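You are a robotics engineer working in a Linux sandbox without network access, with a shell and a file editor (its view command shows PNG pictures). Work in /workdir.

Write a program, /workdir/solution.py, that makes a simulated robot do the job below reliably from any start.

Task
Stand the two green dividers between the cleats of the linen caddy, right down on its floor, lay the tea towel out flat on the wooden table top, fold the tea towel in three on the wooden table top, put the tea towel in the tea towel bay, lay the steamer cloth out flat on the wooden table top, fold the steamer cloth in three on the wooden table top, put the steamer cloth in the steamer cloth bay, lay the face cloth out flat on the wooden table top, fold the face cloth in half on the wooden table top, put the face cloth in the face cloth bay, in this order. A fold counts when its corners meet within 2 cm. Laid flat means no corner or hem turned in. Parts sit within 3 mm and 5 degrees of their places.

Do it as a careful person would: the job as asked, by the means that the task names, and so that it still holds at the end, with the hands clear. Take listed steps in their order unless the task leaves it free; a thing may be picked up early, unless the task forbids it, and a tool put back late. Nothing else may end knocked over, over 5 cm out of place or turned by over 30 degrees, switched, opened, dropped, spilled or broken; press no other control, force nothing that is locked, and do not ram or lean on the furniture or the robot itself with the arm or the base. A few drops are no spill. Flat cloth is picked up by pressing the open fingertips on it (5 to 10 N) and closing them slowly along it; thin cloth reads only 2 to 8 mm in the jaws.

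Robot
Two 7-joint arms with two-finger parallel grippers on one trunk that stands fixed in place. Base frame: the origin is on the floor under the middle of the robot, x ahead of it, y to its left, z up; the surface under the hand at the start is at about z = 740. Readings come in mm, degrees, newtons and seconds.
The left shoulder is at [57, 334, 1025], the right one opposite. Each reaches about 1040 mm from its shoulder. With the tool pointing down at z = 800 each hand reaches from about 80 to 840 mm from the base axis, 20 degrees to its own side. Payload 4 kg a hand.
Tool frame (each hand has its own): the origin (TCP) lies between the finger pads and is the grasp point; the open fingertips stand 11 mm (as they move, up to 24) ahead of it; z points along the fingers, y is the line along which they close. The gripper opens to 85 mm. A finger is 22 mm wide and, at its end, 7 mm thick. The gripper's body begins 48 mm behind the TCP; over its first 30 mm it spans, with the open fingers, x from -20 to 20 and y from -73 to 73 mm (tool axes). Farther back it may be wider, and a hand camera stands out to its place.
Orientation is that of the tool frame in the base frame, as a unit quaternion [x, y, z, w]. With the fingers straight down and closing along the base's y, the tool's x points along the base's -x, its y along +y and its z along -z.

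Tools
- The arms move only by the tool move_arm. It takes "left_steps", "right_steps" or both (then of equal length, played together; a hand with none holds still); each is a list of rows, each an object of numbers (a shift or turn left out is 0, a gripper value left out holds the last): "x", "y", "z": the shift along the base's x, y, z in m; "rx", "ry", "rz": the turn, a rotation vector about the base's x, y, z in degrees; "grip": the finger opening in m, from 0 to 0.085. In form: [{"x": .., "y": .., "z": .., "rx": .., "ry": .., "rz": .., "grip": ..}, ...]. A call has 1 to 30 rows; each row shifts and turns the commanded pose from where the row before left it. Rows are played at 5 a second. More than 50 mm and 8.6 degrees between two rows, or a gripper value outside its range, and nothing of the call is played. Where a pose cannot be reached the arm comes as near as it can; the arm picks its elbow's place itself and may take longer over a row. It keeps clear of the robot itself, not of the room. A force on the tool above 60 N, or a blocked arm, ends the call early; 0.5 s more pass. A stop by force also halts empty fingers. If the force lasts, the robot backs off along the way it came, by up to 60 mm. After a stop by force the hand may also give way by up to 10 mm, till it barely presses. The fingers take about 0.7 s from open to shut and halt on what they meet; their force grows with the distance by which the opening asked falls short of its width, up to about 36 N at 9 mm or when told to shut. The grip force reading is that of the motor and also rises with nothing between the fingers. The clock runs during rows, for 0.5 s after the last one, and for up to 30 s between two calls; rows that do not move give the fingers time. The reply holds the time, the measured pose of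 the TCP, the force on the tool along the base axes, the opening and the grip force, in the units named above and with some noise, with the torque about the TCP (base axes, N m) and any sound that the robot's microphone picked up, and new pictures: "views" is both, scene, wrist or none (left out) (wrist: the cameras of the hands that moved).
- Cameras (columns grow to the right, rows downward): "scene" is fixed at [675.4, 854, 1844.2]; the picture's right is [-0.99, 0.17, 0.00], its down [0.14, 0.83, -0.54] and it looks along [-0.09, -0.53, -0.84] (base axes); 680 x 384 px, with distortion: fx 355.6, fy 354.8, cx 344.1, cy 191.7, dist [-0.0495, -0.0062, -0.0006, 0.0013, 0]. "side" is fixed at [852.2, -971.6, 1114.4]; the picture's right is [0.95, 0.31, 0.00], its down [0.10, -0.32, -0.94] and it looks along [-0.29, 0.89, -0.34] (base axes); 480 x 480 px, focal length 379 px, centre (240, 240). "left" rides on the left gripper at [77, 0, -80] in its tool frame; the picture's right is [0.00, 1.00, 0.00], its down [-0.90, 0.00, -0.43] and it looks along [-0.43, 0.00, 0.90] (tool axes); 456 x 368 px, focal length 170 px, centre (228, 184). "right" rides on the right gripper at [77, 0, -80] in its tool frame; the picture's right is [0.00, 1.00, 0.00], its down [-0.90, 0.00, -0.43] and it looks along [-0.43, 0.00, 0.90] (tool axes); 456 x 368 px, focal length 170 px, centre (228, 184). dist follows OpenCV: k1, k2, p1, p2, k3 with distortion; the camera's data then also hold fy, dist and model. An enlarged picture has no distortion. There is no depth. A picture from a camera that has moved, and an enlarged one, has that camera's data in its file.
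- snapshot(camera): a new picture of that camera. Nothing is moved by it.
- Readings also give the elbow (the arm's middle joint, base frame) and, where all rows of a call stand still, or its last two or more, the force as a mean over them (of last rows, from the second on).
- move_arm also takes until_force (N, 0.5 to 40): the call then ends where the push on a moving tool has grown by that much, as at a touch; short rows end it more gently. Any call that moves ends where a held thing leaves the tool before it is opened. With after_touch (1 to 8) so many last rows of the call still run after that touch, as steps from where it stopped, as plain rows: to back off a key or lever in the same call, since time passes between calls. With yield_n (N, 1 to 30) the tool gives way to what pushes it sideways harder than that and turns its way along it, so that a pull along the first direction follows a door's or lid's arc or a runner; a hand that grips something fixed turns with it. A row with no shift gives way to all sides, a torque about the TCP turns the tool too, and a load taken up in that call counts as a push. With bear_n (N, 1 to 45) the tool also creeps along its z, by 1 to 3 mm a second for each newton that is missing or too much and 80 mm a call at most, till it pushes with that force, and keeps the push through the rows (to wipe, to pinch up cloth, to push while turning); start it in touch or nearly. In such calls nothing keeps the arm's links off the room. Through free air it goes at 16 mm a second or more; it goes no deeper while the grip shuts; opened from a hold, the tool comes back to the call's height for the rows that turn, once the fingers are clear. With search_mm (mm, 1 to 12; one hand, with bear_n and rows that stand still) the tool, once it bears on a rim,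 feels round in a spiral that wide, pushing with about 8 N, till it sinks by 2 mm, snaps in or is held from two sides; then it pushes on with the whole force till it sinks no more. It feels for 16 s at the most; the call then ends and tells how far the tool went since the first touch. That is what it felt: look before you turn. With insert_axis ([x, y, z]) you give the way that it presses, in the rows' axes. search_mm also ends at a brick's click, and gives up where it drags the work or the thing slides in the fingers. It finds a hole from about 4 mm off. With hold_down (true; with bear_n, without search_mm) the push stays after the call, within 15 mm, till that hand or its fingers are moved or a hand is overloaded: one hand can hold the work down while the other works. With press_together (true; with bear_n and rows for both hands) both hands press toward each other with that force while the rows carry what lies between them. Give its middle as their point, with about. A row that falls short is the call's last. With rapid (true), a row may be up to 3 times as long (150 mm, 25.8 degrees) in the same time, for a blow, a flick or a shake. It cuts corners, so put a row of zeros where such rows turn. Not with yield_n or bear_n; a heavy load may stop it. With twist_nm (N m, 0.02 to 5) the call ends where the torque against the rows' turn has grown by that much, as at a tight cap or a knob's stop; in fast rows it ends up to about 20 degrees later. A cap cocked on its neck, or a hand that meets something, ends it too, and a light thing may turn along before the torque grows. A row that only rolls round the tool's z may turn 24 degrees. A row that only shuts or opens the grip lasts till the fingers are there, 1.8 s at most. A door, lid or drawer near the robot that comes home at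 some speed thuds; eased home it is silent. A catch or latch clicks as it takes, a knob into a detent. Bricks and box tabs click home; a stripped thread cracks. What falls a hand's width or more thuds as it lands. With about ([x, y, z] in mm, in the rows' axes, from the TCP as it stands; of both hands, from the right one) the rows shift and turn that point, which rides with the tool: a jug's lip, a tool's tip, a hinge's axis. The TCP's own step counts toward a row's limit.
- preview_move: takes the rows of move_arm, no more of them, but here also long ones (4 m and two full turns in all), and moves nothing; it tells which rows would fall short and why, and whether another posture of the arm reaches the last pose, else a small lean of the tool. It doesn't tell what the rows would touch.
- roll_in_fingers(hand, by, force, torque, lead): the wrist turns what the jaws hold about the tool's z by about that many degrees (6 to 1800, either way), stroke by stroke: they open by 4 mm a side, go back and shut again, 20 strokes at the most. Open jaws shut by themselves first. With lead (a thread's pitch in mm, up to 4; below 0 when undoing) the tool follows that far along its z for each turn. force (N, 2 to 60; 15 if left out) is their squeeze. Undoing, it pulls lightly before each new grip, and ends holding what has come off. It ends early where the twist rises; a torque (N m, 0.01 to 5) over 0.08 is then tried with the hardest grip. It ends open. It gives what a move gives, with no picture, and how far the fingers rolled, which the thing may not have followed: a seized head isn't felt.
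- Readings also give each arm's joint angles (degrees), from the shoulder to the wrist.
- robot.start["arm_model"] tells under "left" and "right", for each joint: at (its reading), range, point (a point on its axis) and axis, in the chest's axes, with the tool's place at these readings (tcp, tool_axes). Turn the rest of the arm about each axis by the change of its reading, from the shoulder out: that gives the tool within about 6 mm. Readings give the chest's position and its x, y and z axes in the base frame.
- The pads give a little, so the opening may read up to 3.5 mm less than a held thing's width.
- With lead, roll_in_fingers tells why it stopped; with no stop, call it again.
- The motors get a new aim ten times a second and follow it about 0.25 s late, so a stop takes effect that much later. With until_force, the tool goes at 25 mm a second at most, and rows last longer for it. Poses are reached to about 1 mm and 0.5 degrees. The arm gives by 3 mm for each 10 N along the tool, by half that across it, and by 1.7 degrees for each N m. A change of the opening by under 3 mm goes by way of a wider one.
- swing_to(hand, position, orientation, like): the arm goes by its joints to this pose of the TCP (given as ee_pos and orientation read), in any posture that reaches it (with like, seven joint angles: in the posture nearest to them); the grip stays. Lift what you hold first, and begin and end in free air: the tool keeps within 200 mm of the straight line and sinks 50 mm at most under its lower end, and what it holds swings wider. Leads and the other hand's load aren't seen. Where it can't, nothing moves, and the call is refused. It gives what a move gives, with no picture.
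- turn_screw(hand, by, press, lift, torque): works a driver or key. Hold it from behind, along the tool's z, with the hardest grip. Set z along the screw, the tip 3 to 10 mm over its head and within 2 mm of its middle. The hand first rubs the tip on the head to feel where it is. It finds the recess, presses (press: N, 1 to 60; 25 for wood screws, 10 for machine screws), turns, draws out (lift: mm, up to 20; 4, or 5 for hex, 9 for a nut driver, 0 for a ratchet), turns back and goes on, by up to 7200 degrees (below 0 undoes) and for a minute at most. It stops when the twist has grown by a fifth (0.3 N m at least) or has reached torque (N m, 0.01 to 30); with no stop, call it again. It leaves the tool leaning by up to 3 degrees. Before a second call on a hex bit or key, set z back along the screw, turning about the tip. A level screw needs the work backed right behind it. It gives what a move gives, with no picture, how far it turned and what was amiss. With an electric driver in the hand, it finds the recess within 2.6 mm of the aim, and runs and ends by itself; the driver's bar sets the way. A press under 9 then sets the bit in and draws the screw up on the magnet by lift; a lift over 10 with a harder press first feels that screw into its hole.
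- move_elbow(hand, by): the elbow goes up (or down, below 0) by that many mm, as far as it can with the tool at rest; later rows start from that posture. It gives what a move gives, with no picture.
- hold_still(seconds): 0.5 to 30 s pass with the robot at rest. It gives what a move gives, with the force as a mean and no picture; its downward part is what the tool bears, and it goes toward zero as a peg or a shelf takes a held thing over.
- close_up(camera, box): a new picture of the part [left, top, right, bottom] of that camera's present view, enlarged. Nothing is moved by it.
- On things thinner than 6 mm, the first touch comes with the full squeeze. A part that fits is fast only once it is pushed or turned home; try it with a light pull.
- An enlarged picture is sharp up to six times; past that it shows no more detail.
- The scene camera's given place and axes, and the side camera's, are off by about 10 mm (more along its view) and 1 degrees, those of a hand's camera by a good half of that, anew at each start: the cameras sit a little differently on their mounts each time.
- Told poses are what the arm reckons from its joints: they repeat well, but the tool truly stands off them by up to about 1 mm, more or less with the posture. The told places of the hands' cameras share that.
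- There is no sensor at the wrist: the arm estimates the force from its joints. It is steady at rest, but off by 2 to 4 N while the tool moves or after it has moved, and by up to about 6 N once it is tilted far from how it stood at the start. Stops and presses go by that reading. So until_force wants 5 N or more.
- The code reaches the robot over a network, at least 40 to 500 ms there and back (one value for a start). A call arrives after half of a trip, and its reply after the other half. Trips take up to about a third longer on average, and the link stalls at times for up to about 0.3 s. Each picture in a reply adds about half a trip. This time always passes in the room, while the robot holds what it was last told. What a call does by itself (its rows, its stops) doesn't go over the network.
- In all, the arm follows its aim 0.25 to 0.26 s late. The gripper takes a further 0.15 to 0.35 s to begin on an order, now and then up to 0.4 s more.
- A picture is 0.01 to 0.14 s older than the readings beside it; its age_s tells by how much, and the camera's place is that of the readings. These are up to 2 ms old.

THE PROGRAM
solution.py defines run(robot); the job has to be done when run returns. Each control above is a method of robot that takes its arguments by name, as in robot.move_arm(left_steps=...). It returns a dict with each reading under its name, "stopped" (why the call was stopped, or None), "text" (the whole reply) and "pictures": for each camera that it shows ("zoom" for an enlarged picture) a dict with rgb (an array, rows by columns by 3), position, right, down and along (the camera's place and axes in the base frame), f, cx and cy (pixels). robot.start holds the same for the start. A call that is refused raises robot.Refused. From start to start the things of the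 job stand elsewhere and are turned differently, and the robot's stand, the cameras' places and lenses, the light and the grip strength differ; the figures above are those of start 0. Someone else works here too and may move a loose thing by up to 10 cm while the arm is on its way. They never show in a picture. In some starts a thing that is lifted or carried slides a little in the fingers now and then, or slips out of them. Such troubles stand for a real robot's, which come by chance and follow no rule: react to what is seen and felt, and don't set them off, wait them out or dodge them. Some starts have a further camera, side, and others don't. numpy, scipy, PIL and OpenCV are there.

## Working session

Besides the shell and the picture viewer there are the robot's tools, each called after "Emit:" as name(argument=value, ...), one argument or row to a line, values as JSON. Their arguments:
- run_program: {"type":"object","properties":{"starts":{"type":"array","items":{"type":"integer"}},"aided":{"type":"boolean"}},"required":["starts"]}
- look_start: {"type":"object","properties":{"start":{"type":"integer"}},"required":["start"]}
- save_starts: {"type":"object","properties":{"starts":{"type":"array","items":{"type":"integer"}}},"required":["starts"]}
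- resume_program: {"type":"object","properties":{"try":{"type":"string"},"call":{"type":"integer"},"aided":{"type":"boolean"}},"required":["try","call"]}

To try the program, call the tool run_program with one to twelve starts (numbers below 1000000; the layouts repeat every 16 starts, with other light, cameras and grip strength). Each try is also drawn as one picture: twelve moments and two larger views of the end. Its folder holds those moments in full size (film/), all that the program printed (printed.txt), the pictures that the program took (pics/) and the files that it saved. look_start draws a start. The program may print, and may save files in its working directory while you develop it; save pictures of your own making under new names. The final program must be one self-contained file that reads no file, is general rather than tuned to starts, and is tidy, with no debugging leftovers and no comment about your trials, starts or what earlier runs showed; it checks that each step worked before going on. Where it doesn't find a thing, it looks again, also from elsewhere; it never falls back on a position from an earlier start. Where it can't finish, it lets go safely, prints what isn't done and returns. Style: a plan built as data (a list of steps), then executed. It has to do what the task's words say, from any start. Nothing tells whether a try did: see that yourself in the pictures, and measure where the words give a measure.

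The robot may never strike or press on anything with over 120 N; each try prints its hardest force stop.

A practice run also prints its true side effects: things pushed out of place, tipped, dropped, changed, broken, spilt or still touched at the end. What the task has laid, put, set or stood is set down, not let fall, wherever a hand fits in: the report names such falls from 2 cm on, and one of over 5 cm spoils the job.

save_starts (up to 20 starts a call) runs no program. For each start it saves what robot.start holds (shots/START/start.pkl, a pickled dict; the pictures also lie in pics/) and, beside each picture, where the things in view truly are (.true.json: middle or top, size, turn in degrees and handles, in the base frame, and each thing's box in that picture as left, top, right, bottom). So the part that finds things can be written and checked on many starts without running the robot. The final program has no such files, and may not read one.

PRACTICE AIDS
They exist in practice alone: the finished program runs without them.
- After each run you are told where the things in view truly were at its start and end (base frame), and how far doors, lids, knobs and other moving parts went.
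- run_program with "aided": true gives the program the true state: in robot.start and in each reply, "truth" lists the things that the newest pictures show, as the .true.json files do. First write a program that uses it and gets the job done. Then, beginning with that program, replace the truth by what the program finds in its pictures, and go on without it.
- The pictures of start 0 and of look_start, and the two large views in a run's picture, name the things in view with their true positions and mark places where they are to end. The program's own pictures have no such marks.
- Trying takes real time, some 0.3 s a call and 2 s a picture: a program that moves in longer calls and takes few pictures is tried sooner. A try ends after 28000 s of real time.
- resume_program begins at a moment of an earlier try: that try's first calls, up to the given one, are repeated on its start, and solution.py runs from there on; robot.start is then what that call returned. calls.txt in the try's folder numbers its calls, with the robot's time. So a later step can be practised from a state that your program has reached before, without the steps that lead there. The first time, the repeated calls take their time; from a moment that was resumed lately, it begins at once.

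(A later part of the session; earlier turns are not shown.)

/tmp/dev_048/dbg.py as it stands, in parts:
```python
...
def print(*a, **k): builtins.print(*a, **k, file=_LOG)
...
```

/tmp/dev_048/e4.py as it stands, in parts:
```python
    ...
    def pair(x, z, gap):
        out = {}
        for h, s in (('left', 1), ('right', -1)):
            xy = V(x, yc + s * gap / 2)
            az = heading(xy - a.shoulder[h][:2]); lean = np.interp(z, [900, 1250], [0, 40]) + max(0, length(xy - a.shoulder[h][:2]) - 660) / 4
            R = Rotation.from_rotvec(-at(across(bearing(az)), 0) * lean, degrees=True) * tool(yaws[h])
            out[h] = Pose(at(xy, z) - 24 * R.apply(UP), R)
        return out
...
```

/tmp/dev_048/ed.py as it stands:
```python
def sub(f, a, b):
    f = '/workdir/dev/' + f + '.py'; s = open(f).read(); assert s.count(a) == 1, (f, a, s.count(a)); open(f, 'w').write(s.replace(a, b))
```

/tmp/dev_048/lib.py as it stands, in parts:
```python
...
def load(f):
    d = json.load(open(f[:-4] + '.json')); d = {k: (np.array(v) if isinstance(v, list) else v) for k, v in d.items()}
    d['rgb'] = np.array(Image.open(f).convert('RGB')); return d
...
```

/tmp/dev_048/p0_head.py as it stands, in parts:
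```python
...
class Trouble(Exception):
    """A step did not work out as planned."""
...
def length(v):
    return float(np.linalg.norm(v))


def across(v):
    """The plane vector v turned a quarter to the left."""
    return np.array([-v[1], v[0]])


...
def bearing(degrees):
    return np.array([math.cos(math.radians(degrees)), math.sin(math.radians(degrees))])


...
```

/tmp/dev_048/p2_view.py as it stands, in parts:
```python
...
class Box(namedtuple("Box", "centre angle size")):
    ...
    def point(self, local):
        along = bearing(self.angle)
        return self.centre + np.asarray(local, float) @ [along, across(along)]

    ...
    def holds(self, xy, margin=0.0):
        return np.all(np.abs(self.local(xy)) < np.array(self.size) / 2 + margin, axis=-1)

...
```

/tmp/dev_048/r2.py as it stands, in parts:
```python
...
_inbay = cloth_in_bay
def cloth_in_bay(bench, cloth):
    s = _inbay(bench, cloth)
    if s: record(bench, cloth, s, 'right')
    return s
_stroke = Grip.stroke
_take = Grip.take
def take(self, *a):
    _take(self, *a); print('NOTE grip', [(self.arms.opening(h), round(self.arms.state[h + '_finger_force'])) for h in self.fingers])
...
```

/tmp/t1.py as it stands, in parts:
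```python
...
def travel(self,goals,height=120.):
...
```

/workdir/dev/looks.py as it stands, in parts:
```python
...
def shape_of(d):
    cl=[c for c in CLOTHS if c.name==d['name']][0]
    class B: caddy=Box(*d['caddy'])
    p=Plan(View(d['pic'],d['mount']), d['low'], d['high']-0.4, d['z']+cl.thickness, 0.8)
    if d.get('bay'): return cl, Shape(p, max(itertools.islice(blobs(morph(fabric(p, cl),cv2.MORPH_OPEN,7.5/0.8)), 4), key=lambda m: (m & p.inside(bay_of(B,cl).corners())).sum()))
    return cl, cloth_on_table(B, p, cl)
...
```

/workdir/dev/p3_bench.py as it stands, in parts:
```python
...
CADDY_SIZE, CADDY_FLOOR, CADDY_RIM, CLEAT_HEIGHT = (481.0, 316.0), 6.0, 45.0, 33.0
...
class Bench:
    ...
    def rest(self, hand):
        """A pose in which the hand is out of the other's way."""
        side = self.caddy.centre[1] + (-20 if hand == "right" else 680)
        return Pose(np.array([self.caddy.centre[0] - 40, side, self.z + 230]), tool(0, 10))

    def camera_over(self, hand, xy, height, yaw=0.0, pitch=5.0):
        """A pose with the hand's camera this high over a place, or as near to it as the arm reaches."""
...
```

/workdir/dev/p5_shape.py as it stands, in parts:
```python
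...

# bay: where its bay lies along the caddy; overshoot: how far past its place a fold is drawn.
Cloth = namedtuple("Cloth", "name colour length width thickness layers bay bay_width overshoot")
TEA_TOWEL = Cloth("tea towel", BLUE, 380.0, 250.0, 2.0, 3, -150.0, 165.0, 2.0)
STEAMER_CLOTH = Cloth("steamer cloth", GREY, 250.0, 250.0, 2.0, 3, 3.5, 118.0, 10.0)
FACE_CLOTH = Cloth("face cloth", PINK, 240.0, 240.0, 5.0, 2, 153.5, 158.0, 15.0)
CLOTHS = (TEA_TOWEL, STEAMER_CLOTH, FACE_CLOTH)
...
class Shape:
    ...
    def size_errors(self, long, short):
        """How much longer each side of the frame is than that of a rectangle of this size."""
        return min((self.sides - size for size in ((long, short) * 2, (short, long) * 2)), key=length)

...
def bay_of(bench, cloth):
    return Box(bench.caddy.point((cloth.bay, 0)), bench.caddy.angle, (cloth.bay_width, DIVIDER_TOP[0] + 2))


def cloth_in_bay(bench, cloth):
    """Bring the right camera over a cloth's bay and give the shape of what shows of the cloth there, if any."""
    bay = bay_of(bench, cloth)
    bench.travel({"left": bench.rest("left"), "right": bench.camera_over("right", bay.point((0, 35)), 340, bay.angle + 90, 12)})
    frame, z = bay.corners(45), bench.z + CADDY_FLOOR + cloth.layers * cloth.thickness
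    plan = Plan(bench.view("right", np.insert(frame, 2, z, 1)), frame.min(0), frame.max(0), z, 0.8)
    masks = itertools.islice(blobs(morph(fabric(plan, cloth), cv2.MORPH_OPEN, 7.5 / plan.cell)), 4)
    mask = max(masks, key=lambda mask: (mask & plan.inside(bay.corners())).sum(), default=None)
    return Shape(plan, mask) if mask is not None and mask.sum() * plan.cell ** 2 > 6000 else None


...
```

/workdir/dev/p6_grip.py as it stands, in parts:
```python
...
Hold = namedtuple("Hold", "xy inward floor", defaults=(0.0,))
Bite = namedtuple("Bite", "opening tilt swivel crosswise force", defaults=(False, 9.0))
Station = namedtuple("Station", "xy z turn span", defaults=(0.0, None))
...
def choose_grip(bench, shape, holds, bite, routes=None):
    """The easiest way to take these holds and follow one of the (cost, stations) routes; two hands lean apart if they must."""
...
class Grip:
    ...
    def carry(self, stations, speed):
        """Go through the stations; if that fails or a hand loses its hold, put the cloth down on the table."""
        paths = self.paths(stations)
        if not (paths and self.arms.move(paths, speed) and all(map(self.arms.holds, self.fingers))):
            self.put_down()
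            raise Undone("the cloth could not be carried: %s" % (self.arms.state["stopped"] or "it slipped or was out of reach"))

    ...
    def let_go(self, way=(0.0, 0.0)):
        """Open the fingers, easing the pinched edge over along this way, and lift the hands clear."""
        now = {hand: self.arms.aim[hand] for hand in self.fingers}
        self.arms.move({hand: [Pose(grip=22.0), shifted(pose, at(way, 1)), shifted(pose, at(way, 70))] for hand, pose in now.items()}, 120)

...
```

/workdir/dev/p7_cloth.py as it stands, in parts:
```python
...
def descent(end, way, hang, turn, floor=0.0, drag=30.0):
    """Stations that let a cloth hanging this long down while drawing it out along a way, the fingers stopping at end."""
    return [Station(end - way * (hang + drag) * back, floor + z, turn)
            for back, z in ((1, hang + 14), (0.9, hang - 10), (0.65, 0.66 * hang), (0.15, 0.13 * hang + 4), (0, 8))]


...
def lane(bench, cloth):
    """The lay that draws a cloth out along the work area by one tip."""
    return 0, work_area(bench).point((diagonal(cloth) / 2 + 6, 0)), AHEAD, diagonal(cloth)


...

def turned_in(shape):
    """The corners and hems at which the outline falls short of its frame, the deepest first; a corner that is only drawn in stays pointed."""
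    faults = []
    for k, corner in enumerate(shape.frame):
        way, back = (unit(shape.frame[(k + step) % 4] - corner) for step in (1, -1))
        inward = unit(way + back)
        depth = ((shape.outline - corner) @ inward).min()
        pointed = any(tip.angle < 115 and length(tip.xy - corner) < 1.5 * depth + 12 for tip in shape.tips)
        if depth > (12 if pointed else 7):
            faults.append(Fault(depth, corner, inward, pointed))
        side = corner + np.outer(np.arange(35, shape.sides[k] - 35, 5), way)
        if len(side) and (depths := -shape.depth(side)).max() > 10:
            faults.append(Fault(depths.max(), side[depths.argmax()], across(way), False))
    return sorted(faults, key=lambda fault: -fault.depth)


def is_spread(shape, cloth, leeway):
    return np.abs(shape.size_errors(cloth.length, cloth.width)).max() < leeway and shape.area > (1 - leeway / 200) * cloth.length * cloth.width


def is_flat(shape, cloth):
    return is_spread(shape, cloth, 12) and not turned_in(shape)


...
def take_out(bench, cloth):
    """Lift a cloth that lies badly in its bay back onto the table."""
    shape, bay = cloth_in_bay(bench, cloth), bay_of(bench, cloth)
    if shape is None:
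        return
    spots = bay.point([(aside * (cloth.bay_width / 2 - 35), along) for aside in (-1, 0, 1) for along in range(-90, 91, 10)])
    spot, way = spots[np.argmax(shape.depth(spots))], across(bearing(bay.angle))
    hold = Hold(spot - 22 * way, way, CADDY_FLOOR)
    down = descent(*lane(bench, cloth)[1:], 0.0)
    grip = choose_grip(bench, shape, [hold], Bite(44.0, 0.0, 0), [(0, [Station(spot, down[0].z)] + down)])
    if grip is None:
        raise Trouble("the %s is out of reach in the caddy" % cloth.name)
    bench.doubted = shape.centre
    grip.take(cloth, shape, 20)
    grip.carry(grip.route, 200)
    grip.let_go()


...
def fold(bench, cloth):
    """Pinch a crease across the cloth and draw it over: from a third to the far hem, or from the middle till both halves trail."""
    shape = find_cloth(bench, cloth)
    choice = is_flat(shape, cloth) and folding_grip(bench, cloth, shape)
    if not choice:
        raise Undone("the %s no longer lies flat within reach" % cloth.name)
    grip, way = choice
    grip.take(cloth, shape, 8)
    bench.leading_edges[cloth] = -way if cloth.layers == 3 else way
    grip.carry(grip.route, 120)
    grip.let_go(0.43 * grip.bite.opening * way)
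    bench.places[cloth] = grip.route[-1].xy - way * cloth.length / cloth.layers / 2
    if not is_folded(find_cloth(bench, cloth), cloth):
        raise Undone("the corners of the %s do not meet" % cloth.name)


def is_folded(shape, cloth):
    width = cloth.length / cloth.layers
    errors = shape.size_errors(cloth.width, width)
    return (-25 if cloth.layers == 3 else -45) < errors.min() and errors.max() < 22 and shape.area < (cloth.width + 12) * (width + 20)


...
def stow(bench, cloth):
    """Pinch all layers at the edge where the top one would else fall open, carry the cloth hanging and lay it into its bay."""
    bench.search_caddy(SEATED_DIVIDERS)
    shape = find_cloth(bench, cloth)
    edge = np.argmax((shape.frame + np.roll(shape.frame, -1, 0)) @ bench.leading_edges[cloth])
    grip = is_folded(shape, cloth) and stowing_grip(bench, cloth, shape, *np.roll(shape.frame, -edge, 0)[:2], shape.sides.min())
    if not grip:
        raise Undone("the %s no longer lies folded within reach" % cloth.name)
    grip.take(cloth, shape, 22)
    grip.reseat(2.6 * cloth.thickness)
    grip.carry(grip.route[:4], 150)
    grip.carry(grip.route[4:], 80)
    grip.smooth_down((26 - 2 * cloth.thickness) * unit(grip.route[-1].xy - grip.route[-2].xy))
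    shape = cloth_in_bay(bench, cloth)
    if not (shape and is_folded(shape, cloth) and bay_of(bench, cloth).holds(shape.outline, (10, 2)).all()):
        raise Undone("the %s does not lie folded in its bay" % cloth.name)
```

```bash
cd /workdir; cat > /tmp/flat.py <<'EOF'
exec(open('/workdir/dev/looks.py').read().split("if __name__")[0])
rows=[]
for run in sys.argv[1:]:
  for f in sorted(glob.glob('/workdir/runs/%s_start*/looks.pkl'%run)):
    D=pickle.load(open(f,'rb')); k=f.split('start')[1].split('/')[0]
    for i,d in enumerate(D):
        if d['truth'] and d['step']=='lay_flat' and not d.get('bay') and d['truth']['lies_open']>0.88:
            cl,s=shape_of(d); c=np.array(d['truth']['own_corners']); F=turned_in(s)
            if F and F[0].depth>16: continue
            rows.append('%s open %.2f %s.%-2d true %s seen %s a%.2f fault %s top %d %s'%(cl.name[:3],d['truth']['lies_open'],run+'/'+k,i,sorted(round(length((c[j]-c[j-1])[:2])) for j in range(4)),np.sort(s.sides).round().astype(int),s.area/cl.length/cl.width,[(round(f.depth),'p' if f.pointed else 'c') for f in F],d['truth']['top_z']-740,'FLAT' if is_flat(s,cl) else ''))
print('\n'.join(sorted(rows)))
EOF
python3 /tmp/flat.py 048 | sed 's/, /,/g'; python3 /tmp/flat.py 047 046 045 2>&1 | grep ^fac | sed 's/, /,/g'; grep -h -A8 '"face cloth"' shots/0/*/*.true.json shots/0/*.true.json 2>/dev/null | head -30
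```

```text
fac open 0.99 048/118.24 true [244,245,246,248] seen [240 245 249 251] a1.06 fault [] top 8 FLAT
fac open 1.00 048/116.23 true [242,242,247,247] seen [240 246 251 253] a1.07 fault [] top 9 
fac open 1.00 048/116.24 true [242,246,247,247] seen [247 248 248 251] a1.08 fault [] top 7 FLAT
fac open 1.00 048/117.26 true [245,246,246,247] seen [245 246 248 248] a1.06 fault [] top 7 FLAT
fac open 1.00 048/124.23 true [243,245,247,249] seen [240 250 250 250] a1.07 fault [] top 9 FLAT
fac open 1.00 048/126.21 true [244,245,245,247] seen [247 248 249 250] a1.08 fault [] top 7 FLAT
ste open 0.90 048/120.20 true [198,202,232,234] seen [235 244 250 253] a0.96 fault [(13,'c'),(13,'p')] top 19 
ste open 0.90 048/120.21 true [202,205,232,245] seen [236 244 249 253] a0.96 fault [(14,'p')] top 17 
ste open 0.91 048/120.22 true [215,232,238,245] seen [241 243 248 252] a0.97 fault [(11,'c')] top 16 
ste open 0.91 048/120.23 true [225,233,237,245] seen [242 244 248 251] a0.97 fault [(10,'c')] top 23 
ste open 0.91 048/120.27 true [207,225,245,248] seen [241 247 248 257] a0.98 fault [(14,'p')] top 12 
ste open 0.91 048/120.30 true [204,225,247,249] seen [238 240 253 258] a0.97 fault [] top 15 FLAT
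ste open 0.91 048/120.32 true [204,225,247,249] seen [237 240 253 258] a0.97 fault [] top 15 
ste open 0.92 048/119.28 true [233,234,237,243] seen [237 245 251 252] a0.98 fault [(7,'c')] top 18 
ste open 0.92 048/119.29 true [234,234,240,244] seen [237 244 251 253] a0.97 fault [(11,'c')] top 18 
ste open 0.92 048/119.30 true [234,234,243,244] seen [237 244 251 251] a0.97 fault [] top 18 
ste open 0.92 048/119.36 true [221,235,242,252] seen [233 249 253 255] a0.97 fault [(15,'p')] top 15 
ste open 0.92 048/119.37 true [234,242,243,252] seen [232 250 254 255] a0.98 fault [] top 12 
ste open 0.92 048/120.29 true [204,225,245,248] seen [237 239 254 259] a0.97 fault [(7,'c')] top 15 
ste open 0.93 048/120.41 true [235,236,237,252] seen [244 252 253 261] a1.01 fault [] top 15 FLAT
ste open 0.93 048/123.36 true [221,247,250,250] seen [238 247 248 258] a0.98 fault [] top 16 FLAT
ste open 0.93 048/123.38 true [221,247,250,250] seen [237 247 248 258] a0.98 fault [] top 16 
ste open 0.94 048/119.38 true [237,242,251,255] seen [233 251 257 258] a1.00 fault [] top 13 
ste open 0.94 048/119.57 true [229,242,245,246] seen [249 249 249 253] a1.00 fault [] top 17 FLAT
ste open 0.94 048/121.52 true [246,246,250,252] seen [248 249 252 256] a1.02 fault [] top 9 FLAT
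ste open 0.94 048/125.31 true [240,247,248,248] seen [248 250 254 257] a1.02 fault [] top 11 FLAT
ste open 0.95 048/121.42 true [237,244,244,251] seen [247 251 251 255] a1.01 fault [] top 13 FLAT
ste open 0.95 048/123.25 true [246,248,250,253] seen [248 251 251 253] a1.01 fault [] top 11 FLAT
ste open 0.95 048/126.12 true [233,238,246,252] seen [245 246 252 258] a1.00 fault [(10,'c')] top 12 
ste open 0.95 048/126.13 true [241,245,246,252] seen [244 246 250 258] a1.00 fault [] top 14 FLAT
ste open 0.96 048/118.15 true [244,248,249,251] seen [246 250 252 258] a1.02 fault [] top 10 FLAT
ste open 0.96 048/119.14 true [239,253,253,255] seen [240 254 256 256] a1.01 fault [] top 13 FLAT
ste open 0.96 048/119.39 true [246,247,250,253] seen [243 254 255 256] a1.02 fault [] top 12 FLAT
ste open 0.96 048/124.15 true [225,252,255,257] seen [244 251 254 259] a1.02 fault [] top 12 FLAT
ste open 0.96 048/125.47 true [235,239,240,240] seen [250 251 253 256] a1.02 fault [(13,'c'),(9,'c')] top 10 
ste open 0.96 048/125.48 true [235,239,240,242] seen [249 250 253 255] a1.02 fault [(10,'c'),(10,'c')] top 10 
ste open 0.96 048/125.49 true [235,240,240,242] seen [249 251 253 256] a1.02 fault [(10,'c'),(10,'c')] top 10 
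ste open 0.96 048/125.50 true [234,240,240,242] seen [249 251 252 256] a1.02 fault [(11,'c'),(10,'c')] top 10 
ste open 0.97 048/116.15 true [247,252,252,256] seen [252 253 256 258] a1.04 fault [] top 8 FLAT
ste open 0.97 048/117.18 true [248,248,250,257] seen [250 251 252 258] a1.03 fault [] top 10 FLAT
ste open 0.97 048/123.40 true [245,249,249,254] seen [250 250 253 256] a1.02 fault [] top 8 FLAT
ste open 0.98 048/121.27 true [248,252,252,255] seen [251 253 256 259] a1.04 fault [] top 10 FLAT
tea open 0.89 048/117.4  true [217,254,343,383] seen [217 254 376 388] a0.94 fault [] top 30 
tea open 0.89 048/122.8  true [236,250,304,317] seen [249 252 356 357] a0.94 fault [] top 21 
tea open 0.90 048/116.4  true [231,250,340,380] seen [238 245 369 386] a0.95 fault [(10,'c')] top 17 
tea open 0.91 048/116.5  true [231,247,356,380] seen [238 247 371 385] a0.96 fault [] top 17 
tea open 0.92 048/123.11 true [203,225,369,375] seen [233 247 375 381] a0.95 fault [] top 15 
tea open 0.92 048/123.7  true [201,203,352,373] seen [242 249 374 385] a0.97 fault [(16,'p'),(13,'c'),(11,'c')] top 17 
tea open 0.92 048/123.9  true [204,210,353,376] seen [236 250 374 385] a0.96 fault [(13,'c'),(12,'c')] top 12 
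tea open 0.93 048/121.10 true [206,248,335,353] seen [247 254 334 360] a0.91 fault [(14,'p')] top 16 
tea open 0.93 048/122.6  true [216,252,354,374] seen [237 253 380 383] a0.98 fault [(14,'c')] top 17 
tea open 0.93 048/123.10 true [204,224,368,376] seen [236 250 373 385] a0.97 fault [(12,'p')] top 12 
tea open 0.93 048/123.14 true [202,240,364,376] seen [239 255 377 383] a0.98 fault [(10,'c')] top 17 
tea open 0.93 048/123.15 true [203,240,366,378] seen [238 254 378 386] a0.98 fault [(9,'c')] top 19 
tea open 0.93 048/123.8  true [202,211,353,376] seen [240 248 374 386] a0.97 fault [(12,'c'),(12,'c')] top 12 
tea open 0.94 048/122.19 true [247,248,362,367] seen [250 253 378 384] a1.00 fault [(11,'c')] top 13 
tea open 0.94 048/123.13 true [202,241,365,376] seen [241 255 376 382] a0.98 fault [(13,'c'),(12,'c')] top 19 
tea open 0.95 048/117.7  true [250,254,369,382] seen [238 258 381 385] a1.00 fault [] top 20 FLAT
tea open 0.95 048/117.9  true [250,254,369,382] seen [238 258 381 384] a1.00 fault [] top 20 
tea open 0.95 048/118.5  true [237,253,379,382] seen [246 248 380 395] a1.01 fault [] top 18 
tea open 0.95 048/120.8  true [228,236,368,384] seen [247 252 377 380] a0.99 fault [(12,'c')] top 14 
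tea open 0.95 048/120.9  true [230,236,370,384] seen [247 251 377 379] a0.99 fault [(12,'c')] top 11 
tea open 0.95 048/122.20 true [247,248,362,367] seen [250 253 376 384] a1.00 fault [(11,'c')] top 13 
tea open 0.95 048/126.3  true [244,254,368,377] seen [243 251 374 386] a0.99 fault [] top 18 FLAT
tea open 0.96 048/118.6  true [240,250,378,381] seen [247 254 381 383] a1.01 fault [] top 12 FLAT
tea open 0.96 048/120.5  true [238,248,380,384] seen [248 253 380 386] a1.01 fault [] top 10 FLAT
tea open 0.96 048/120.7  true [238,247,380,384] seen [249 252 381 386] a1.01 fault [] top 10 FLAT
tea open 0.96 048/125.4  true [233,254,376,382] seen [243 254 378 388] a1.01 fault [] top 11 FLAT
tea open 0.96 048/127.3  true [239,247,377,379] seen [246 258 379 380] a1.00 fault [(13,'c')] top 12 
tea open 0.96 048/127.4  true [239,249,377,381] seen [247 257 379 380] a1.01 fault [] top 12 FLAT
tea open 0.97 048/119.6  true [245,253,376,384] seen [250 252 380 387] a1.01 fault [] top 13 FLAT
tea open 0.97 048/121.15 true [225,252,376,385] seen [251 252 381 389] a1.01 fault [] top 12 FLAT
tea open 0.97 048/121.17 true [225,252,376,385] seen [251 252 381 389] a1.01 fault [(10,'c')] top 12 
tea open 0.97 048/121.18 true [228,253,379,384] seen [249 253 382 384] a1.01 fault [] top 13 FLAT
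tea open 0.97 048/122.24 true [251,252,375,378] seen [251 257 381 382] a1.02 fault [] top 13 FLAT
tea open 0.97 048/123.17 true [236,249,376,377] seen [253 256 376 384] a1.02 fault [(9,'c')] top 16 
tea open 0.97 048/124.5  true [246,248,377,379] seen [251 253 381 386] a1.02 fault [] top 10 FLAT
tea open 0.98 048/116.6  true [237,251,369,383] seen [251 254 384 386] a1.03 fault [] top 12 FLAT
tea open 0.98 048/117.10 true [250,252,379,385] seen [249 256 384 386] a1.02 fault [] top 12 FLAT
tea open 0.98 048/120.12 true [239,244,380,383] seen [253 254 386 386] a1.03 fault [] top 11 FLAT
tea open 0.98 048/122.9  true [249,256,373,381] seen [253 254 385 385] a1.03 fault [] top 14 FLAT
tea open 0.98 048/123.18 true [246,249,376,382] seen [253 256 379 383] a1.03 fault [] top 16 FLAT
fac open 0.93 045/105.4  true [224,237,245,245] seen [220 238 244 246] a0.99 fault [] top 23 
fac open 0.94 045/105.3  true [221,236,246,247] seen [212 238 250 250] a1.00 fault [] top 24 
fac open 0.96 045/105.27 true [227,236,249,250] seen [231 233 249 252] a1.02 fault [] top 22 
fac open 0.97 045/101.12 true [219,240,248,249] seen [232 242 250 250] a1.03 fault [] top 22 FLAT
fac open 0.97 045/99.28 true [188,235,247,248] seen [216 248 251 258] a1.02 fault [] top 19 
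fac open 0.99 045/105.11 true [240,243,244,245] seen [244 244 245 246] a1.04 fault [] top 8 FLAT
fac open 0.99 045/105.14 true [237,242,243,248] seen [238 246 248 252] a1.05 fault [] top 10 FLAT
fac open 0.99 045/105.19 true [232,241,247,247] seen [236 245 249 251] a1.05 fault [] top 15 FLAT
fac open 0.99 045/105.24 true [238,245,247,249] seen [243 247 247 248] a1.06 fault [] top 13 FLAT
fac open 0.99 045/99.12 true [232,241,244,245] seen [242 248 250 251] a1.06 fault [] top 12 FLAT
fac open 0.99 045/99.8  true [240,241,241,246] seen [242 244 246 250] a1.05 fault [] top 8 FLAT
fac open 1.00 045/101.16 true [246,246,247,248] seen [248 248 250 250] a1.08 fault [] top 9 FLAT
fac open 1.00 045/101.20 true [243,246,246,248] seen [245 248 249 251] a1.08 fault [] top 8 FLAT
fac open 1.00 045/101.24 true [244,245,246,246] seen [247 247 248 251] a1.07 fault [] top 8 FLAT
fac open 1.00 045/101.28 true [243,245,246,248] seen [246 247 247 250] a1.07 fault [] top 8 FLAT
fac open 1.00 045/101.32 true [243,245,248,248] seen [245 248 248 250] a1.07 fault [] top 8 FLAT
fac open 1.00 045/101.36 true [244,245,248,248] seen [246 247 249 251] a1.07 fault [] top 8 FLAT
fac open 1.00 045/101.40 true [244,244,247,247] seen [247 248 249 250] a1.08 fault [] top 8 FLAT
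fac open 1.00 045/101.5  true [240,241,241,245] seen [242 247 250 250] a1.06 fault [] top 9 FLAT
fac open 1.00 045/101.9  true [242,245,246,248] seen [246 247 249 249] a1.07 fault [] top 8 FLAT
fac open 1.00 045/105.29 true [223,231,245,247] seen [241 244 249 249] a1.05 fault [(11,'c')] top 16 
fac open 1.00 045/105.30 true [229,229,241,245] seen [245 246 248 249] a1.06 fault [(16,'c')] top 9 
fac open 1.00 045/105.5  true [242,245,246,247] seen [246 246 249 249] a1.07 fault [] top 7 FLAT
fac open 1.00 045/99.16 true [237,245,245,246] seen [244 246 247 248] a1.06 fault [] top 9 FLAT
fac open 1.00 045/99.24 true [245,247,247,247] seen [247 249 250 251] a1.08 fault [] top 9 FLAT
fac open 1.00 045/99.4  true [242,242,245,246] seen [245 248 249 251] a1.07 fault [] top 7 FLAT
{"time_s": 0.0, "things": [{"name": "caddy divider", "centre": [584.0, 6.0, 761.0], "size": [298.0, 12.0, 43.0], "yaw": 3.0, "tilt": 0, "foot_top_z": [740.0, 783.0], "box": [79, 123, 138, 239]}, {"name": "caddy divider", "centre": [542.0, -59.0, 761.0], "size": [298.0, 12.0, 43.0], "yaw": -1.0, "tilt": 0, "foot_top_z": [740.0, 783.0], "box": [39, 100, 108, 231]}, {"name": "tea towel", "centre": [402.0, 385.0, 756.0], "corners": [[536.0, 284.0, 741.0], [360.0, 509.0, 759.0], [336.0, 493.0, 758.0], [434.0, 277.0, 746.0]], "top_z": 797.0, "own_corners": [[360.0, 509.0, 759.0], [326.0, 453.0, 741.0], [536.0, 284.0, 741.0], [403.0, 390.0, 768.0]], "lies_open": 0.26, "box": [223, 57, 357, 168]}, {"name": "wooden table top", "top": [651.0, 150.0, 740.0], "size": [1180.0, 674.0], "yaw": -90.0}, {"name": "tea towel bay", "top": [434.0, -260.0, 746.0], "size": [300.0, 165.0], "yaw": -90.0}, {"name": "steamer cloth", "centre": [671.0, 411.0, 756.0], "corners": [[754.0, 387.0, 748.0], [711.0, 525.0, 741.0], [593.0,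 424.0, 741.0], [701.0, 314.0, 741.0]], "top_z": 797.0, "own_corners": [[641.0, 472.0, 743.0], [671.0, 373.0, 741.0], [701.0, 314.0, 741.0], [711.0, 525.0, 741.0]], "lies_open": 0.32, "box": [242, 190, 316, 241]}, {"name": "steamer cloth bay", "top": [588.0, -260.0, 746.0], "size": [300.0, 118.0], "yaw": -90.0}, {"name": "face cloth", "centre": [764.0, 107.0, 757.0], "corners": [[860.0, 47.0, 782.0], [809.0, 192.0, 744.0], [662.0, 142.0, 751.0], [847.0, 4.0, 743.0]], "top_z": 784.0, "own_corners": [[705.0, 182.0, 743.0], [727.0, 60.0, 743.0], [847.0, 4.0, 743.0], [809.0, 192.0, 744.0]], "lies_open": 0.34, "box": [149, 214, 200, 276]}, {"name": "face cloth bay", "top": [738.0, -260.0, 746.0], "size": [300.0, 158.0], "yaw": -90.0}, {"name": "linen caddy", "centre": [584.0, -260.0, 762.0], "size": [316.0, 481.0, 45.0], "yaw": -90.0, "tilt": 0, "foot_top_z": [740.0, 785.0], "box": [0, 67, 106, 268]}]}
--
{"time_s": 0.0, "things": [{"name": "caddy divider", "centre": [584.0, 6.0, 761.0], "size": [298.0, 12.0, 43.0], "yaw": 3.0, "tilt": 0, "foot_top_z": [740.0, 783.0], "box": [266, 87, 287, 231]}, {"name": "caddy divider", "centre": [542.0, -59.0, 761.0], "size": [298.0, 12.0, 43.0], "yaw": -1.0, "tilt": 0, "foot_top_z": [740.0, 783.0], "box": [238, 55, 255, 217]}, {"name": "tea towel", "centre": [402.0, 385.0, 756.0], "corners": [[536.0, 284.0, 741.0], [360.0, 509.0, 759.0], [336.0, 493.0, 758.0], [434.0, 277.0, 746.0]], "top_z": 797.0, "own_corners": [[360.0, 509.0, 759.0], [326.0, 453.0, 741.0], [536.0, 284.0, 741.0], [403.0, 390.0, 768.0]], "lies_open": 0.26, "box": [403, 63, 456, 143]}, {"name": "wooden table top", "top": [651.0, 150.0, 740.0], "size": [1180.0, 674.0], "yaw": -90.0}, {"name": "tea towel bay", "top": [434.0, -260.0, 746.0], "size": [300.0, 165.0], "yaw": -90.0},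 {"name": "steamer cloth", "centre": [671.0, 411.0, 756.0], "corners": [[754.0, 387.0, 748.0], [711.0, 525.0, 741.0], [593.0, 424.0, 741.0], [701.0, 314.0, 741.0]], "top_z": 797.0, "own_corners": [[641.0, 472.0, 743.0], [671.0, 373.0, 741.0], [701.0, 314.0, 741.0], [711.0, 525.0, 741.0]], "lies_open": 0.32, "box": [389, 171, 456, 229]}, {"name": "steamer cloth bay", "top": [588.0, -260.0, 746.0], "size": [300.0, 118.0], "yaw": -90.0}, {"name": "face cloth", "centre": [764.0, 107.0, 757.0], "corners": [[860.0, 47.0, 782.0], [809.0, 192.0, 744.0], [662.0, 142.0, 751.0], [847.0, 4.0, 743.0]], "top_z": 784.0, "own_corners": [[705.0, 182.0, 743.0], [727.0, 60.0, 743.0], [847.0, 4.0, 743.0], [809.0, 192.0, 744.0]], "lies_open": 0.34, "box": [262, 198, 338, 268]}, {"name": "face cloth bay", "top": [738.0, -260.0, 746.0], "size": [300.0, 158.0], "yaw": -90.0}, {"name": "linen caddy", "centre": [584.0, -260.0, 762.0], "size": [316.0, 481.0, 45.0], "yaw": -90.0, "tilt": 0, "foot_top_z": [740.0, 785.0], "box": [0, 11, 225, 260]}]}
--
{"time_s": 0.0, "things": [{"name": "caddy divider", "centre": [584.0, 6.0, 761.0], "size": [298.0, 12.0, 43.0], "yaw": 3.0, "tilt": 0, "foot_top_z": [740.0, 783.0], "box": [291, 150, 368, 169]}, {"name": "caddy divider", "centre": [542.0, -59.0, 761.0], "size": [298.0, 12.0, 43.0], "yaw": -1.0, "tilt": 0, "foot_top_z": [740.0, 783.0], "box": [301, 138, 362, 154]}, {"name": "tea towel", "centre": [402.0, 385.0, 756.0], "corners": [[536.0, 284.0, 741.0], [360.0, 509.0, 759.0], [336.0, 493.0, 758.0], [434.0, 277.0, 746.0]], "top_z": 797.0, "own_corners": [[360.0, 509.0, 759.0], [326.0, 453.0, 741.0], [536.0, 284.0, 741.0], [403.0, 390.0, 768.0]], "lies_open": 0.26, "box": [355, 215, 427, 275]}, {"name": "wooden table top", "top": [651.0, 150.0, 740.0], "size":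 [1180.0, 674.0], "yaw": -90.0}, {"name": "tea towel bay", "top": [434.0, -260.0, 746.0], "size": [300.0, 165.0], "yaw": -90.0}, {"name": "steamer cloth", "centre": [671.0, 411.0, 756.0], "corners": [[754.0, 387.0, 748.0], [711.0, 525.0, 741.0], [593.0, 424.0, 741.0], [701.0, 314.0, 741.0]], "top_z": 797.0, "own_corners": [[641.0, 472.0, 743.0], [671.0, 373.0, 741.0], [701.0, 314.0, 741.0], [711.0, 525.0, 741.0]], "lies_open": 0.32, "box": [294, 237, 345, 298]}, {"name": "steamer cloth bay", "top": [588.0, -260.0, 746.0], "size": [300.0, 118.0], "yaw": -90.0}, {"name": "face cloth", "centre": [764.0, 107.0, 757.0], "corners": [[860.0, 47.0, 782.0], [809.0, 192.0, 744.0], [662.0, 142.0, 751.0], [847.0, 4.0, 743.0]], "top_z": 784.0, "own_corners": [[705.0, 182.0, 743.0], [727.0, 60.0, 743.0], [847.0, 4.0, 743.0], [809.0, 192.0, 744.0]], "lies_open": 0.34, "box": [258, 169, 314, 211]}, {"name": "face cloth bay", "top": [738.0, -260.0, 746.0], "size": [300.0, 158.0], "yaw": -90.0}, {"name": "linen caddy", "centre": [584.0, -260.0, 762.0], "size": [316.0, 481.0, 45.0], "yaw": -90.0, "tilt": 0, "foot_top_z": [740.0, 785.0], "box": [263, 78, 377, 149]}]}
--
{"time_s": 0.0, "things": [{"name": "caddy divider", "centre": [584.0, 6.0, 761.0], "size": [298.0, 12.0, 43.0], "yaw": 3.0, "tilt": 0, "foot_top_z": [740.0, 783.0], "box": [209, 221, 314, 245]}, {"name": "caddy divider", "centre": [542.0, -59.0, 761.0], "size": [298.0, 12.0, 43.0], "yaw": -1.0, "tilt": 0, "foot_top_z": [740.0, 783.0], "box": [187, 225, 294, 243]}, {"name": "tea towel", "centre": [402.0, 385.0, 756.0], "corners": [[536.0, 284.0, 741.0], [360.0, 509.0, 759.0], [336.0, 493.0, 758.0], [434.0, 277.0, 746.0]], "top_z": 797.0, "own_corners": [[360.0, 509.0, 759.0], [326.0, 453.0, 741.0], [536.0, 284.0, 741.0], [403.0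, 390.0, 768.0]], "lies_open": 0.26, "box": [225, 186, 267, 214]}, {"name": "wooden table top", "top": [651.0, 150.0, 740.0], "size": [1180.0, 674.0], "yaw": -90.0}, {"name": "tea towel bay", "top": [434.0, -260.0, 746.0], "size": [300.0, 165.0], "yaw": -90.0}, {"name": "steamer cloth", "centre": [671.0, 411.0, 756.0], "corners": [[754.0, 387.0, 748.0], [711.0, 525.0, 741.0], [593.0, 424.0, 741.0], [701.0, 314.0, 741.0]], "top_z": 797.0, "own_corners": [[641.0, 472.0, 743.0], [671.0, 373.0, 741.0], [701.0, 314.0, 741.0], [711.0, 525.0, 741.0]], "lies_open": 0.32, "box": [291, 191, 334, 215]}, {"name": "steamer cloth bay", "top": [588.0, -260.0, 746.0], "size": [300.0, 118.0], "yaw": -90.0}, {"name": "face cloth", "centre": [764.0, 107.0, 757.0], "corners": [[860.0, 47.0, 782.0], [809.0, 192.0, 744.0], [662.0, 142.0, 751.0], [847.0, 4.0, 743.0]], "top_z": 784.0, "own_corners": [[705.0, 182.0, 743.0], [727.0, 60.0, 743.0], [847.0, 4.0, 743.0], [809.0, 192.0, 744.0]], "lies_open": 0.34, "box": [296, 216, 364, 251]}, {"name": "face cloth bay", "top": [738.0, -260.0, 746.0], "size": [300.0, 158.0], "yaw": -90.0}, {"name": "linen caddy", "centre": [584.0, -260.0, 762.0], "size": [316.0, 481.0, 45.0], "yaw": -90.0, "tilt": 0, "foot_top_z": [740.0, 785.0], "box": [87, 229, 347, 340]}]}
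```

```bash
cd /workdir; python3 - <<'EOF'
exec(open('/workdir/dev/ed.py').read())
sub('p5_shape','''# bay: where its bay lies along the caddy; overshoot: how far past its place a fold is drawn.
Cloth = namedtuple("Cloth", "name colour length width thickness layers bay bay_width overshoot")''','''# bay: where its bay lies along the caddy; overshoot: how far past its place a fold is drawn;
# leeway: how much wider than its share of the length the fold looks when its corners only just meet.
Cloth = namedtuple("Cloth", "name colour length width thickness layers bay bay_width overshoot leeway")''')
sub('p5_shape','165.0, 2.0)','165.0, 2.0, 16.5)')
sub('p5_shape','118.0, 10.0)','118.0, 10.0, 16.5)')
sub('p5_shape','158.0, 15.0)','158.0, 15.0, 13.5)')
sub('p5_shape','''def cloth_in_bay(bench, cloth):
    """Bring the right camera over a cloth's bay and give the shape of what shows of the cloth there, if any."""
    bay = bay_of(bench, cloth)
    bench.travel({"left": bench.rest("left"), "right": bench.camera_over("right", bay.point((0, 35)), 340, bay.angle + 90, 12)})
''','''def cloth_in_bay(bench, cloth, bay):
    """Bring the right camera over a bay and give the shape of what shows of the cloth there, if any."""
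    bench.travel({"left": bench.rest("left"), "right": bench.camera_over("right", bay.point((0, 30)), 360, bay.angle + 90, 2)})
''')
sub('p7_cloth','''def turned_in(shape):''','''def turned_in(shape, leeway=0.0):''')
sub('p7_cloth','if depth > (12 if pointed else 7):','if depth > (12 if pointed else 7) + leeway:')
sub('p7_cloth','.max() > 10:','.max() > 10 + leeway:')
sub('p7_cloth','''def is_flat(shape, cloth):
    return is_spread(shape, cloth, 12) and not turned_in(shape)
''','''def is_flat(shape, cloth, leeway=0.0):
    """Whether the outline is as large as the cloth with its hems, and no corner or hem is turned in."""
    long, short = np.array([cloth.length, cloth.width]) + 1.5 * cloth.thickness
    whole = np.abs(shape.size_errors(long, short)).max() < 13 + leeway and shape.area > (0.962 - leeway / 300) * long * short
    return whole and not turned_in(shape, leeway)
''')
sub('p7_cloth','choice = is_flat(shape, cloth) and','choice = is_flat(shape, cloth, 3) and')
sub('p7_cloth','''def is_folded(shape, cloth):
    width = cloth.length / cloth.layers
    errors = shape.size_errors(cloth.width, width)
    return (-25 if cloth.layers == 3 else -45) < errors.min() and errors.max() < 22 and shape.area < (cloth.width + 12) * (width + 20)
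''','''def is_folded(shape, cloth, leeway=0.0):
    """Whether the outline is no wider or longer than a fold whose corners meet, and none of its corners is turned up."""
    widths, lengths = shape.spans
    excess = widths - cloth.length / cloth.layers
    narrow = -15 - leeway < excess.min() and excess.max() < cloth.leeway + leeway
    return narrow and np.abs(lengths - cloth.width - 10).max() < 15 + leeway and all(fault.depth < 18 + leeway for fault in turned_in(shape))
''')
sub('p7_cloth','grip = is_folded(shape, cloth) and','grip = is_folded(shape, cloth, 3) and')
sub('p7_cloth','''    shape = cloth_in_bay(bench, cloth)
    if not (shape and is_folded(shape, cloth) and bay_of(bench, cloth).holds(shape.outline, (10, 2)).all()):''','''    bay = bay_of(bench, cloth)
    shape = cloth_in_bay(bench, cloth, bay)
    if not (shape and is_folded(shape, cloth) and bay.holds(shape.outline, (10, 2)).all()):''')
sub('p7_cloth','''    """Lift a cloth that lies badly in its bay back onto the table."""
    shape, bay = cloth_in_bay(bench, cloth), bay_of(bench, cloth)
    if shape is None:
        return
    spots = bay.point([(aside * (cloth.bay_width / 2 - 35), along) for aside in (-1, 0, 1) for along in range(-90, 91, 10)])
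    spot, way = spots[np.argmax(shape.depth(spots))], across(bearing(bay.angle))
    hold = Hold(spot - 22 * way, way, CADDY_FLOOR)
    down = descent(*lane(bench, cloth)[1:], 0.0)
    grip = choose_grip(bench, shape, [hold], Bite(44.0, 0.0, 0), [(0, [Station(spot, down[0].z)] + down)])
    if grip is None:
        raise Trouble("the %s is out of reach in the caddy" % cloth.name)
    bench.doubted = shape.centre
    grip.take(cloth, shape, 20)
    grip.carry(grip.route, 200)
    grip.let_go()
''','''    """Lift a cloth that lies badly in its bay, or in one that is still empty, back onto the table."""
    down = descent(*lane(bench, cloth)[1:], 0.0)
    for bay in [bay_of(bench, owner) for owner in CLOTHS[CLOTHS.index(cloth):]]:
        shape, way = cloth_in_bay(bench, cloth, bay), across(bearing(bay.angle))
        spots = bay.point([(aside * (bay.size[0] / 2 - 35), along) for aside in (-1, 0, 1) for along in range(-90, 91, 10)])
        for depth, spot in sorted(zip(shape.depth(spots), spots), key=lambda pair: -pair[0]) if shape else ():
            route = [Station(spot, down[0].z)] + down
            grip = depth > 5 and choose_grip(bench, shape, [Hold(spot - 22 * way, way, CADDY_FLOOR)], Bite(44.0, 0.0, 0), [(0, route)])
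            if grip:
                bench.doubted = shape.centre
                grip.take(cloth, shape, 20)
                grip.carry(route, 200)
                return grip.let_go()
''')
s=open('dev/r2.py').read()
s=s.replace("def cloth_in_bay(bench, cloth):\n    s = _inbay(bench, cloth)","def cloth_in_bay(bench, cloth, bay):\n    s = _inbay(bench, cloth, bay)")
open('dev/r2.py','w').write(s)
EOF
python3 dev/an18.py 048 | grep NO; cat /tmp/smoke3.py; cat /tmp/t1.py; cat dev/mock.py
```

```text
fac bay 048/116.28 d   1   4 L 247 249 | w -19  +4 l  +9 +10 a1.03 fault 19 top 15 NO
fac bay 048/126.25 d   8  14 L 246 247 | w -31  +3 l +13 +17 a1.01 fault 23 top 20 NO
ste bay 048/116.19 d  79 103 L 249 249 | w  +3 +16 l  +4  +7 a1.13 fault  0 top 21 NO
ste bay 048/118.19 d  98 103 L 227 253 | w +18 +21 l +10 +13 a1.24 fault 13 top 24 NO
ste bay 048/119.18 d  89 107 L 237 254 | w  +9 +31 l  +7 +12 a1.31 fault 12 top 20 NO
ste bay 048/119.43 d  78  98 L 245 250 | w +15 +25 l  +8 +15 a1.29 fault  7 top 17 NO
ste bay 048/119.61 d  79  99 L 207 253 | w  -2 +43 l  +5  +8 a1.22 fault 58 top 24 NO
ste bay 048/120.45 d  83 107 L 219 234 | w  +1 +22 l  +0  +2 a1.13 fault 10 top 22 NO
ste bay 048/121.31 d 105 115 L 227 250 | w +19 +38 l  +5 +12 a1.41 fault 16 top 23 NO
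ste bay 048/123.29 d 103 107 L 244 257 | w +20 +22 l  +8 +14 a1.45 fault 31 top 16 NO
ste bay 048/125.35 d 106 109 L 225 245 | w +23 +24 l  +6 +14 a1.26 fault 12 top 20 NO
ste tab 048/123.27 d 101 104 L 245 254 | w +18 +19 l +10 +11 a1.28 fault  0 top 16 NO
tea bay 048/122.13 d 140 147 L 240 251 | w +22 +24 l  +6 +12 a1.20 fault  0 top 17 NO
tea bay 048/122.28 d 128 187 L 250 279 | w -50 -17 l +26 +39 a1.34 fault 32 top 57 NO
tea bay 048/123.22 d 109 130 L 205 246 | w  +0  +0 l  +0  +9 a1.01 fault 25 top 45 NO
tea bay 048/124.9  d 115 140 L 238 253 | w  -2 +18 l  +5 +11 a1.04 fault  8 top 24 NO
tea bay 048/126.7  d 131 147 L 247 258 | w  +9 +20 l +11 +14 a1.16 fault  9 top 24 NO
tea bay 048/127.8  d 141 168 L 227 243 | w  +5 +37 l  -3 +15 a1.25 fault 57 top 60 NO
exec(open('/workdir/dev/an5.py').read().split("if __name__=='__main__':\n  for f")[0])
has_moved=lambda *a: False
firm_hold=lambda c: 0
Bench.search_caddy=lambda s,m: None
cloth_in_bay=lambda *a: None
_wr=Bench.within_reach
def wr(s,h,p):
    q=_wr(s,h,p)
    if q is not p and tips_of(p)[2]<s.z+20: say('   changed',h,round(s.arms.slack(h,p)),round(math.degrees((q.rot*p.rot.inv()).magnitude())))
    return q
Bench.within_reach=wr
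for f in sorted(glob.glob('/workdir/runs/044_start*/looks.pkl')):
    D=pickle.load(open(f,'rb')); k=int(f.split('start')[1].split('/')[0]); n=0
    for i,d in enumerate(D):
        if d['step']=='stow' and d['acts'] and not d['bay']:
            cl,s=shape_of(d); b=bench_for(d,k); b.history={cl:[]}; m=b.robot._r; m.mingap=m.minslack=1e9
            find_cloth=lambda *a: s; b.leading_edges[cl]=-d['acts'][0][0][0][2]
            try: stow(b,cl); r='ok'
            except Trouble as e: r=e
            say(k,i,cl.name[:3],r,round(m.mingap),round(m.minslack),round(m.st['clock']))
        elif d['step']=='lay_flat' and d.get('op') in ('stroke_out','pinch_out','turn_over') and n<2:
            n+=1; cl,s=shape_of(d); b=bench_for(d,k); b.history={cl:[]}; tried=[]
            while mend(b,cl,s,tried,20): pass
            say(k,i,cl.name[:3],[(round(f.depth),f.pointed) for f in turned_in(s)],[(r.__name__[0],round(f.depth)) for r,f in tried],[m.__name__ for m in next_moves(cl,s,[])][0])
exec(open('/workdir/dev/an5.py').read().split("if __name__=='__main__':\n  for f")[0])
has_moved=lambda *a: False
firm_hold=lambda c: 0
D=pickle.load(open('/workdir/runs/048_start120/looks.pkl','rb')); d=D[5]; cl,s=shape_of(d); b=bench_for(d,120); b.history={cl:[]}; b.last_lay={cl:Lay(*d['lay'])}
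say(is_flat(s,cl), folding_grip(b,cl,s), np.round(s.frame))
_t=Bench.travel
def travel(self,goals,height=120.):
    say('travel',{h:(np.round(g.pos).tolist(),round(yaw_of(g))) for h,g in goals.items()},'gap',round(self.arms.gap(self.arms.aim|goals)))
    routes = {hand: self.approach(hand, goal, self.z + height) for hand, goal in goals.items()}
    for order in ([list(goals)], [[h] for h in goals], [[h] for h in reversed(goals)]):
        now, gaps = dict(self.arms.aim), []
        for group in order:
            gaps.append(self.arms.path_gap({h: routes[h] if h in group else [now[h]] * 5 for h in HANDS}))
            now.update({h: goals[h] for h in group})
        say('  ',order,np.round(gaps))
    _t(self,goals,height)
b.travel({h:b.rest(h) for h in HANDS}); Bench.travel=travel
try: hang_by_hem(b,cl,s)
except Trouble as e: say(e)
class Mock:
    Refused = Exception
    def __init__(s, k):
        s.start = pickle.load(open('/workdir/shots/%d/start.pkl' % k, 'rb'))
        s.start['truth'] = json.load(open('/workdir/shots/%d/pics/000_scene.true.json' % k))['things']
        s.st = {k: v for k, v in s.start.items()}; s.st['stopped'] = None; s.st['text'] = ''; s.mingap = 1e9; s.minslack = 1e9; s.arms = None
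    def swing_to(s, hand, position, orientation, like):
        s.st[hand + '_ee_pos'] = position; s.st[hand + '_orientation'] = orientation; return dict(s.st)
    def move_arm(s, **kw):
        n = max(len(kw.get(h + '_steps', [])) for h in HANDS); assert 0 < n <= 30
        for i in range(n):
            P = {}
            for h in HANDS:
                p = np.array(s.st[h + '_ee_pos']); R = Rotation.from_quat(s.st[h + '_orientation'])
                if h + '_steps' in kw:
                    r = kw[h + '_steps'][i]; d = V(r['x'], r['y'], r['z']) * 1000; w = V(r['rx'], r['ry'], r['rz'])
                    assert length(d) <= 50 and length(w) <= 8.6 or kw.get('rapid')
                    p = p + d; R = Rotation.from_rotvec(w, degrees=True) * R
                    if 'grip' in r: s.st[h + '_opening'] = max(2, r['grip'] * 1000)
                    s.st[h + '_force'] = [0, 0, 7]
                s.st[h + '_ee_pos'] = np.round(p, 1).tolist(); s.st[h + '_orientation'] = R.as_quat().tolist(); P[h] = Pose(p, R)
                if s.arms: s.minslack = min(s.minslack, s.arms.slack(h, P[h]))
            s.mingap = min(s.mingap, s.arms.gap(P) if s.arms else 1e9)
        s.st['clock'] += n / 5 + 0.7
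        return dict(s.st)
    def snapshot(s, camera): return dict(s.st, pictures={camera: s.start['pictures'][camera]})
    def close_up(s, camera, box): return dict(s.st, pictures={'zoom': s.start['pictures'][camera]})
def mock_bench(k):
    m = Mock(k); robot = Spy(m); b = Bench(robot)
    T = np.array(robot.truth['wooden table top'][0]['top'])[:2]
    b.low, b.high = T - (345, 595), T + (342, 595); b.caddy = Box(T + (-66.5, -410), 0., CADDY_SIZE)
    for h in HANDS: b.arms.swing(h, b.rest(h))
    m.arms = b.arms
    return m, robot, b
```

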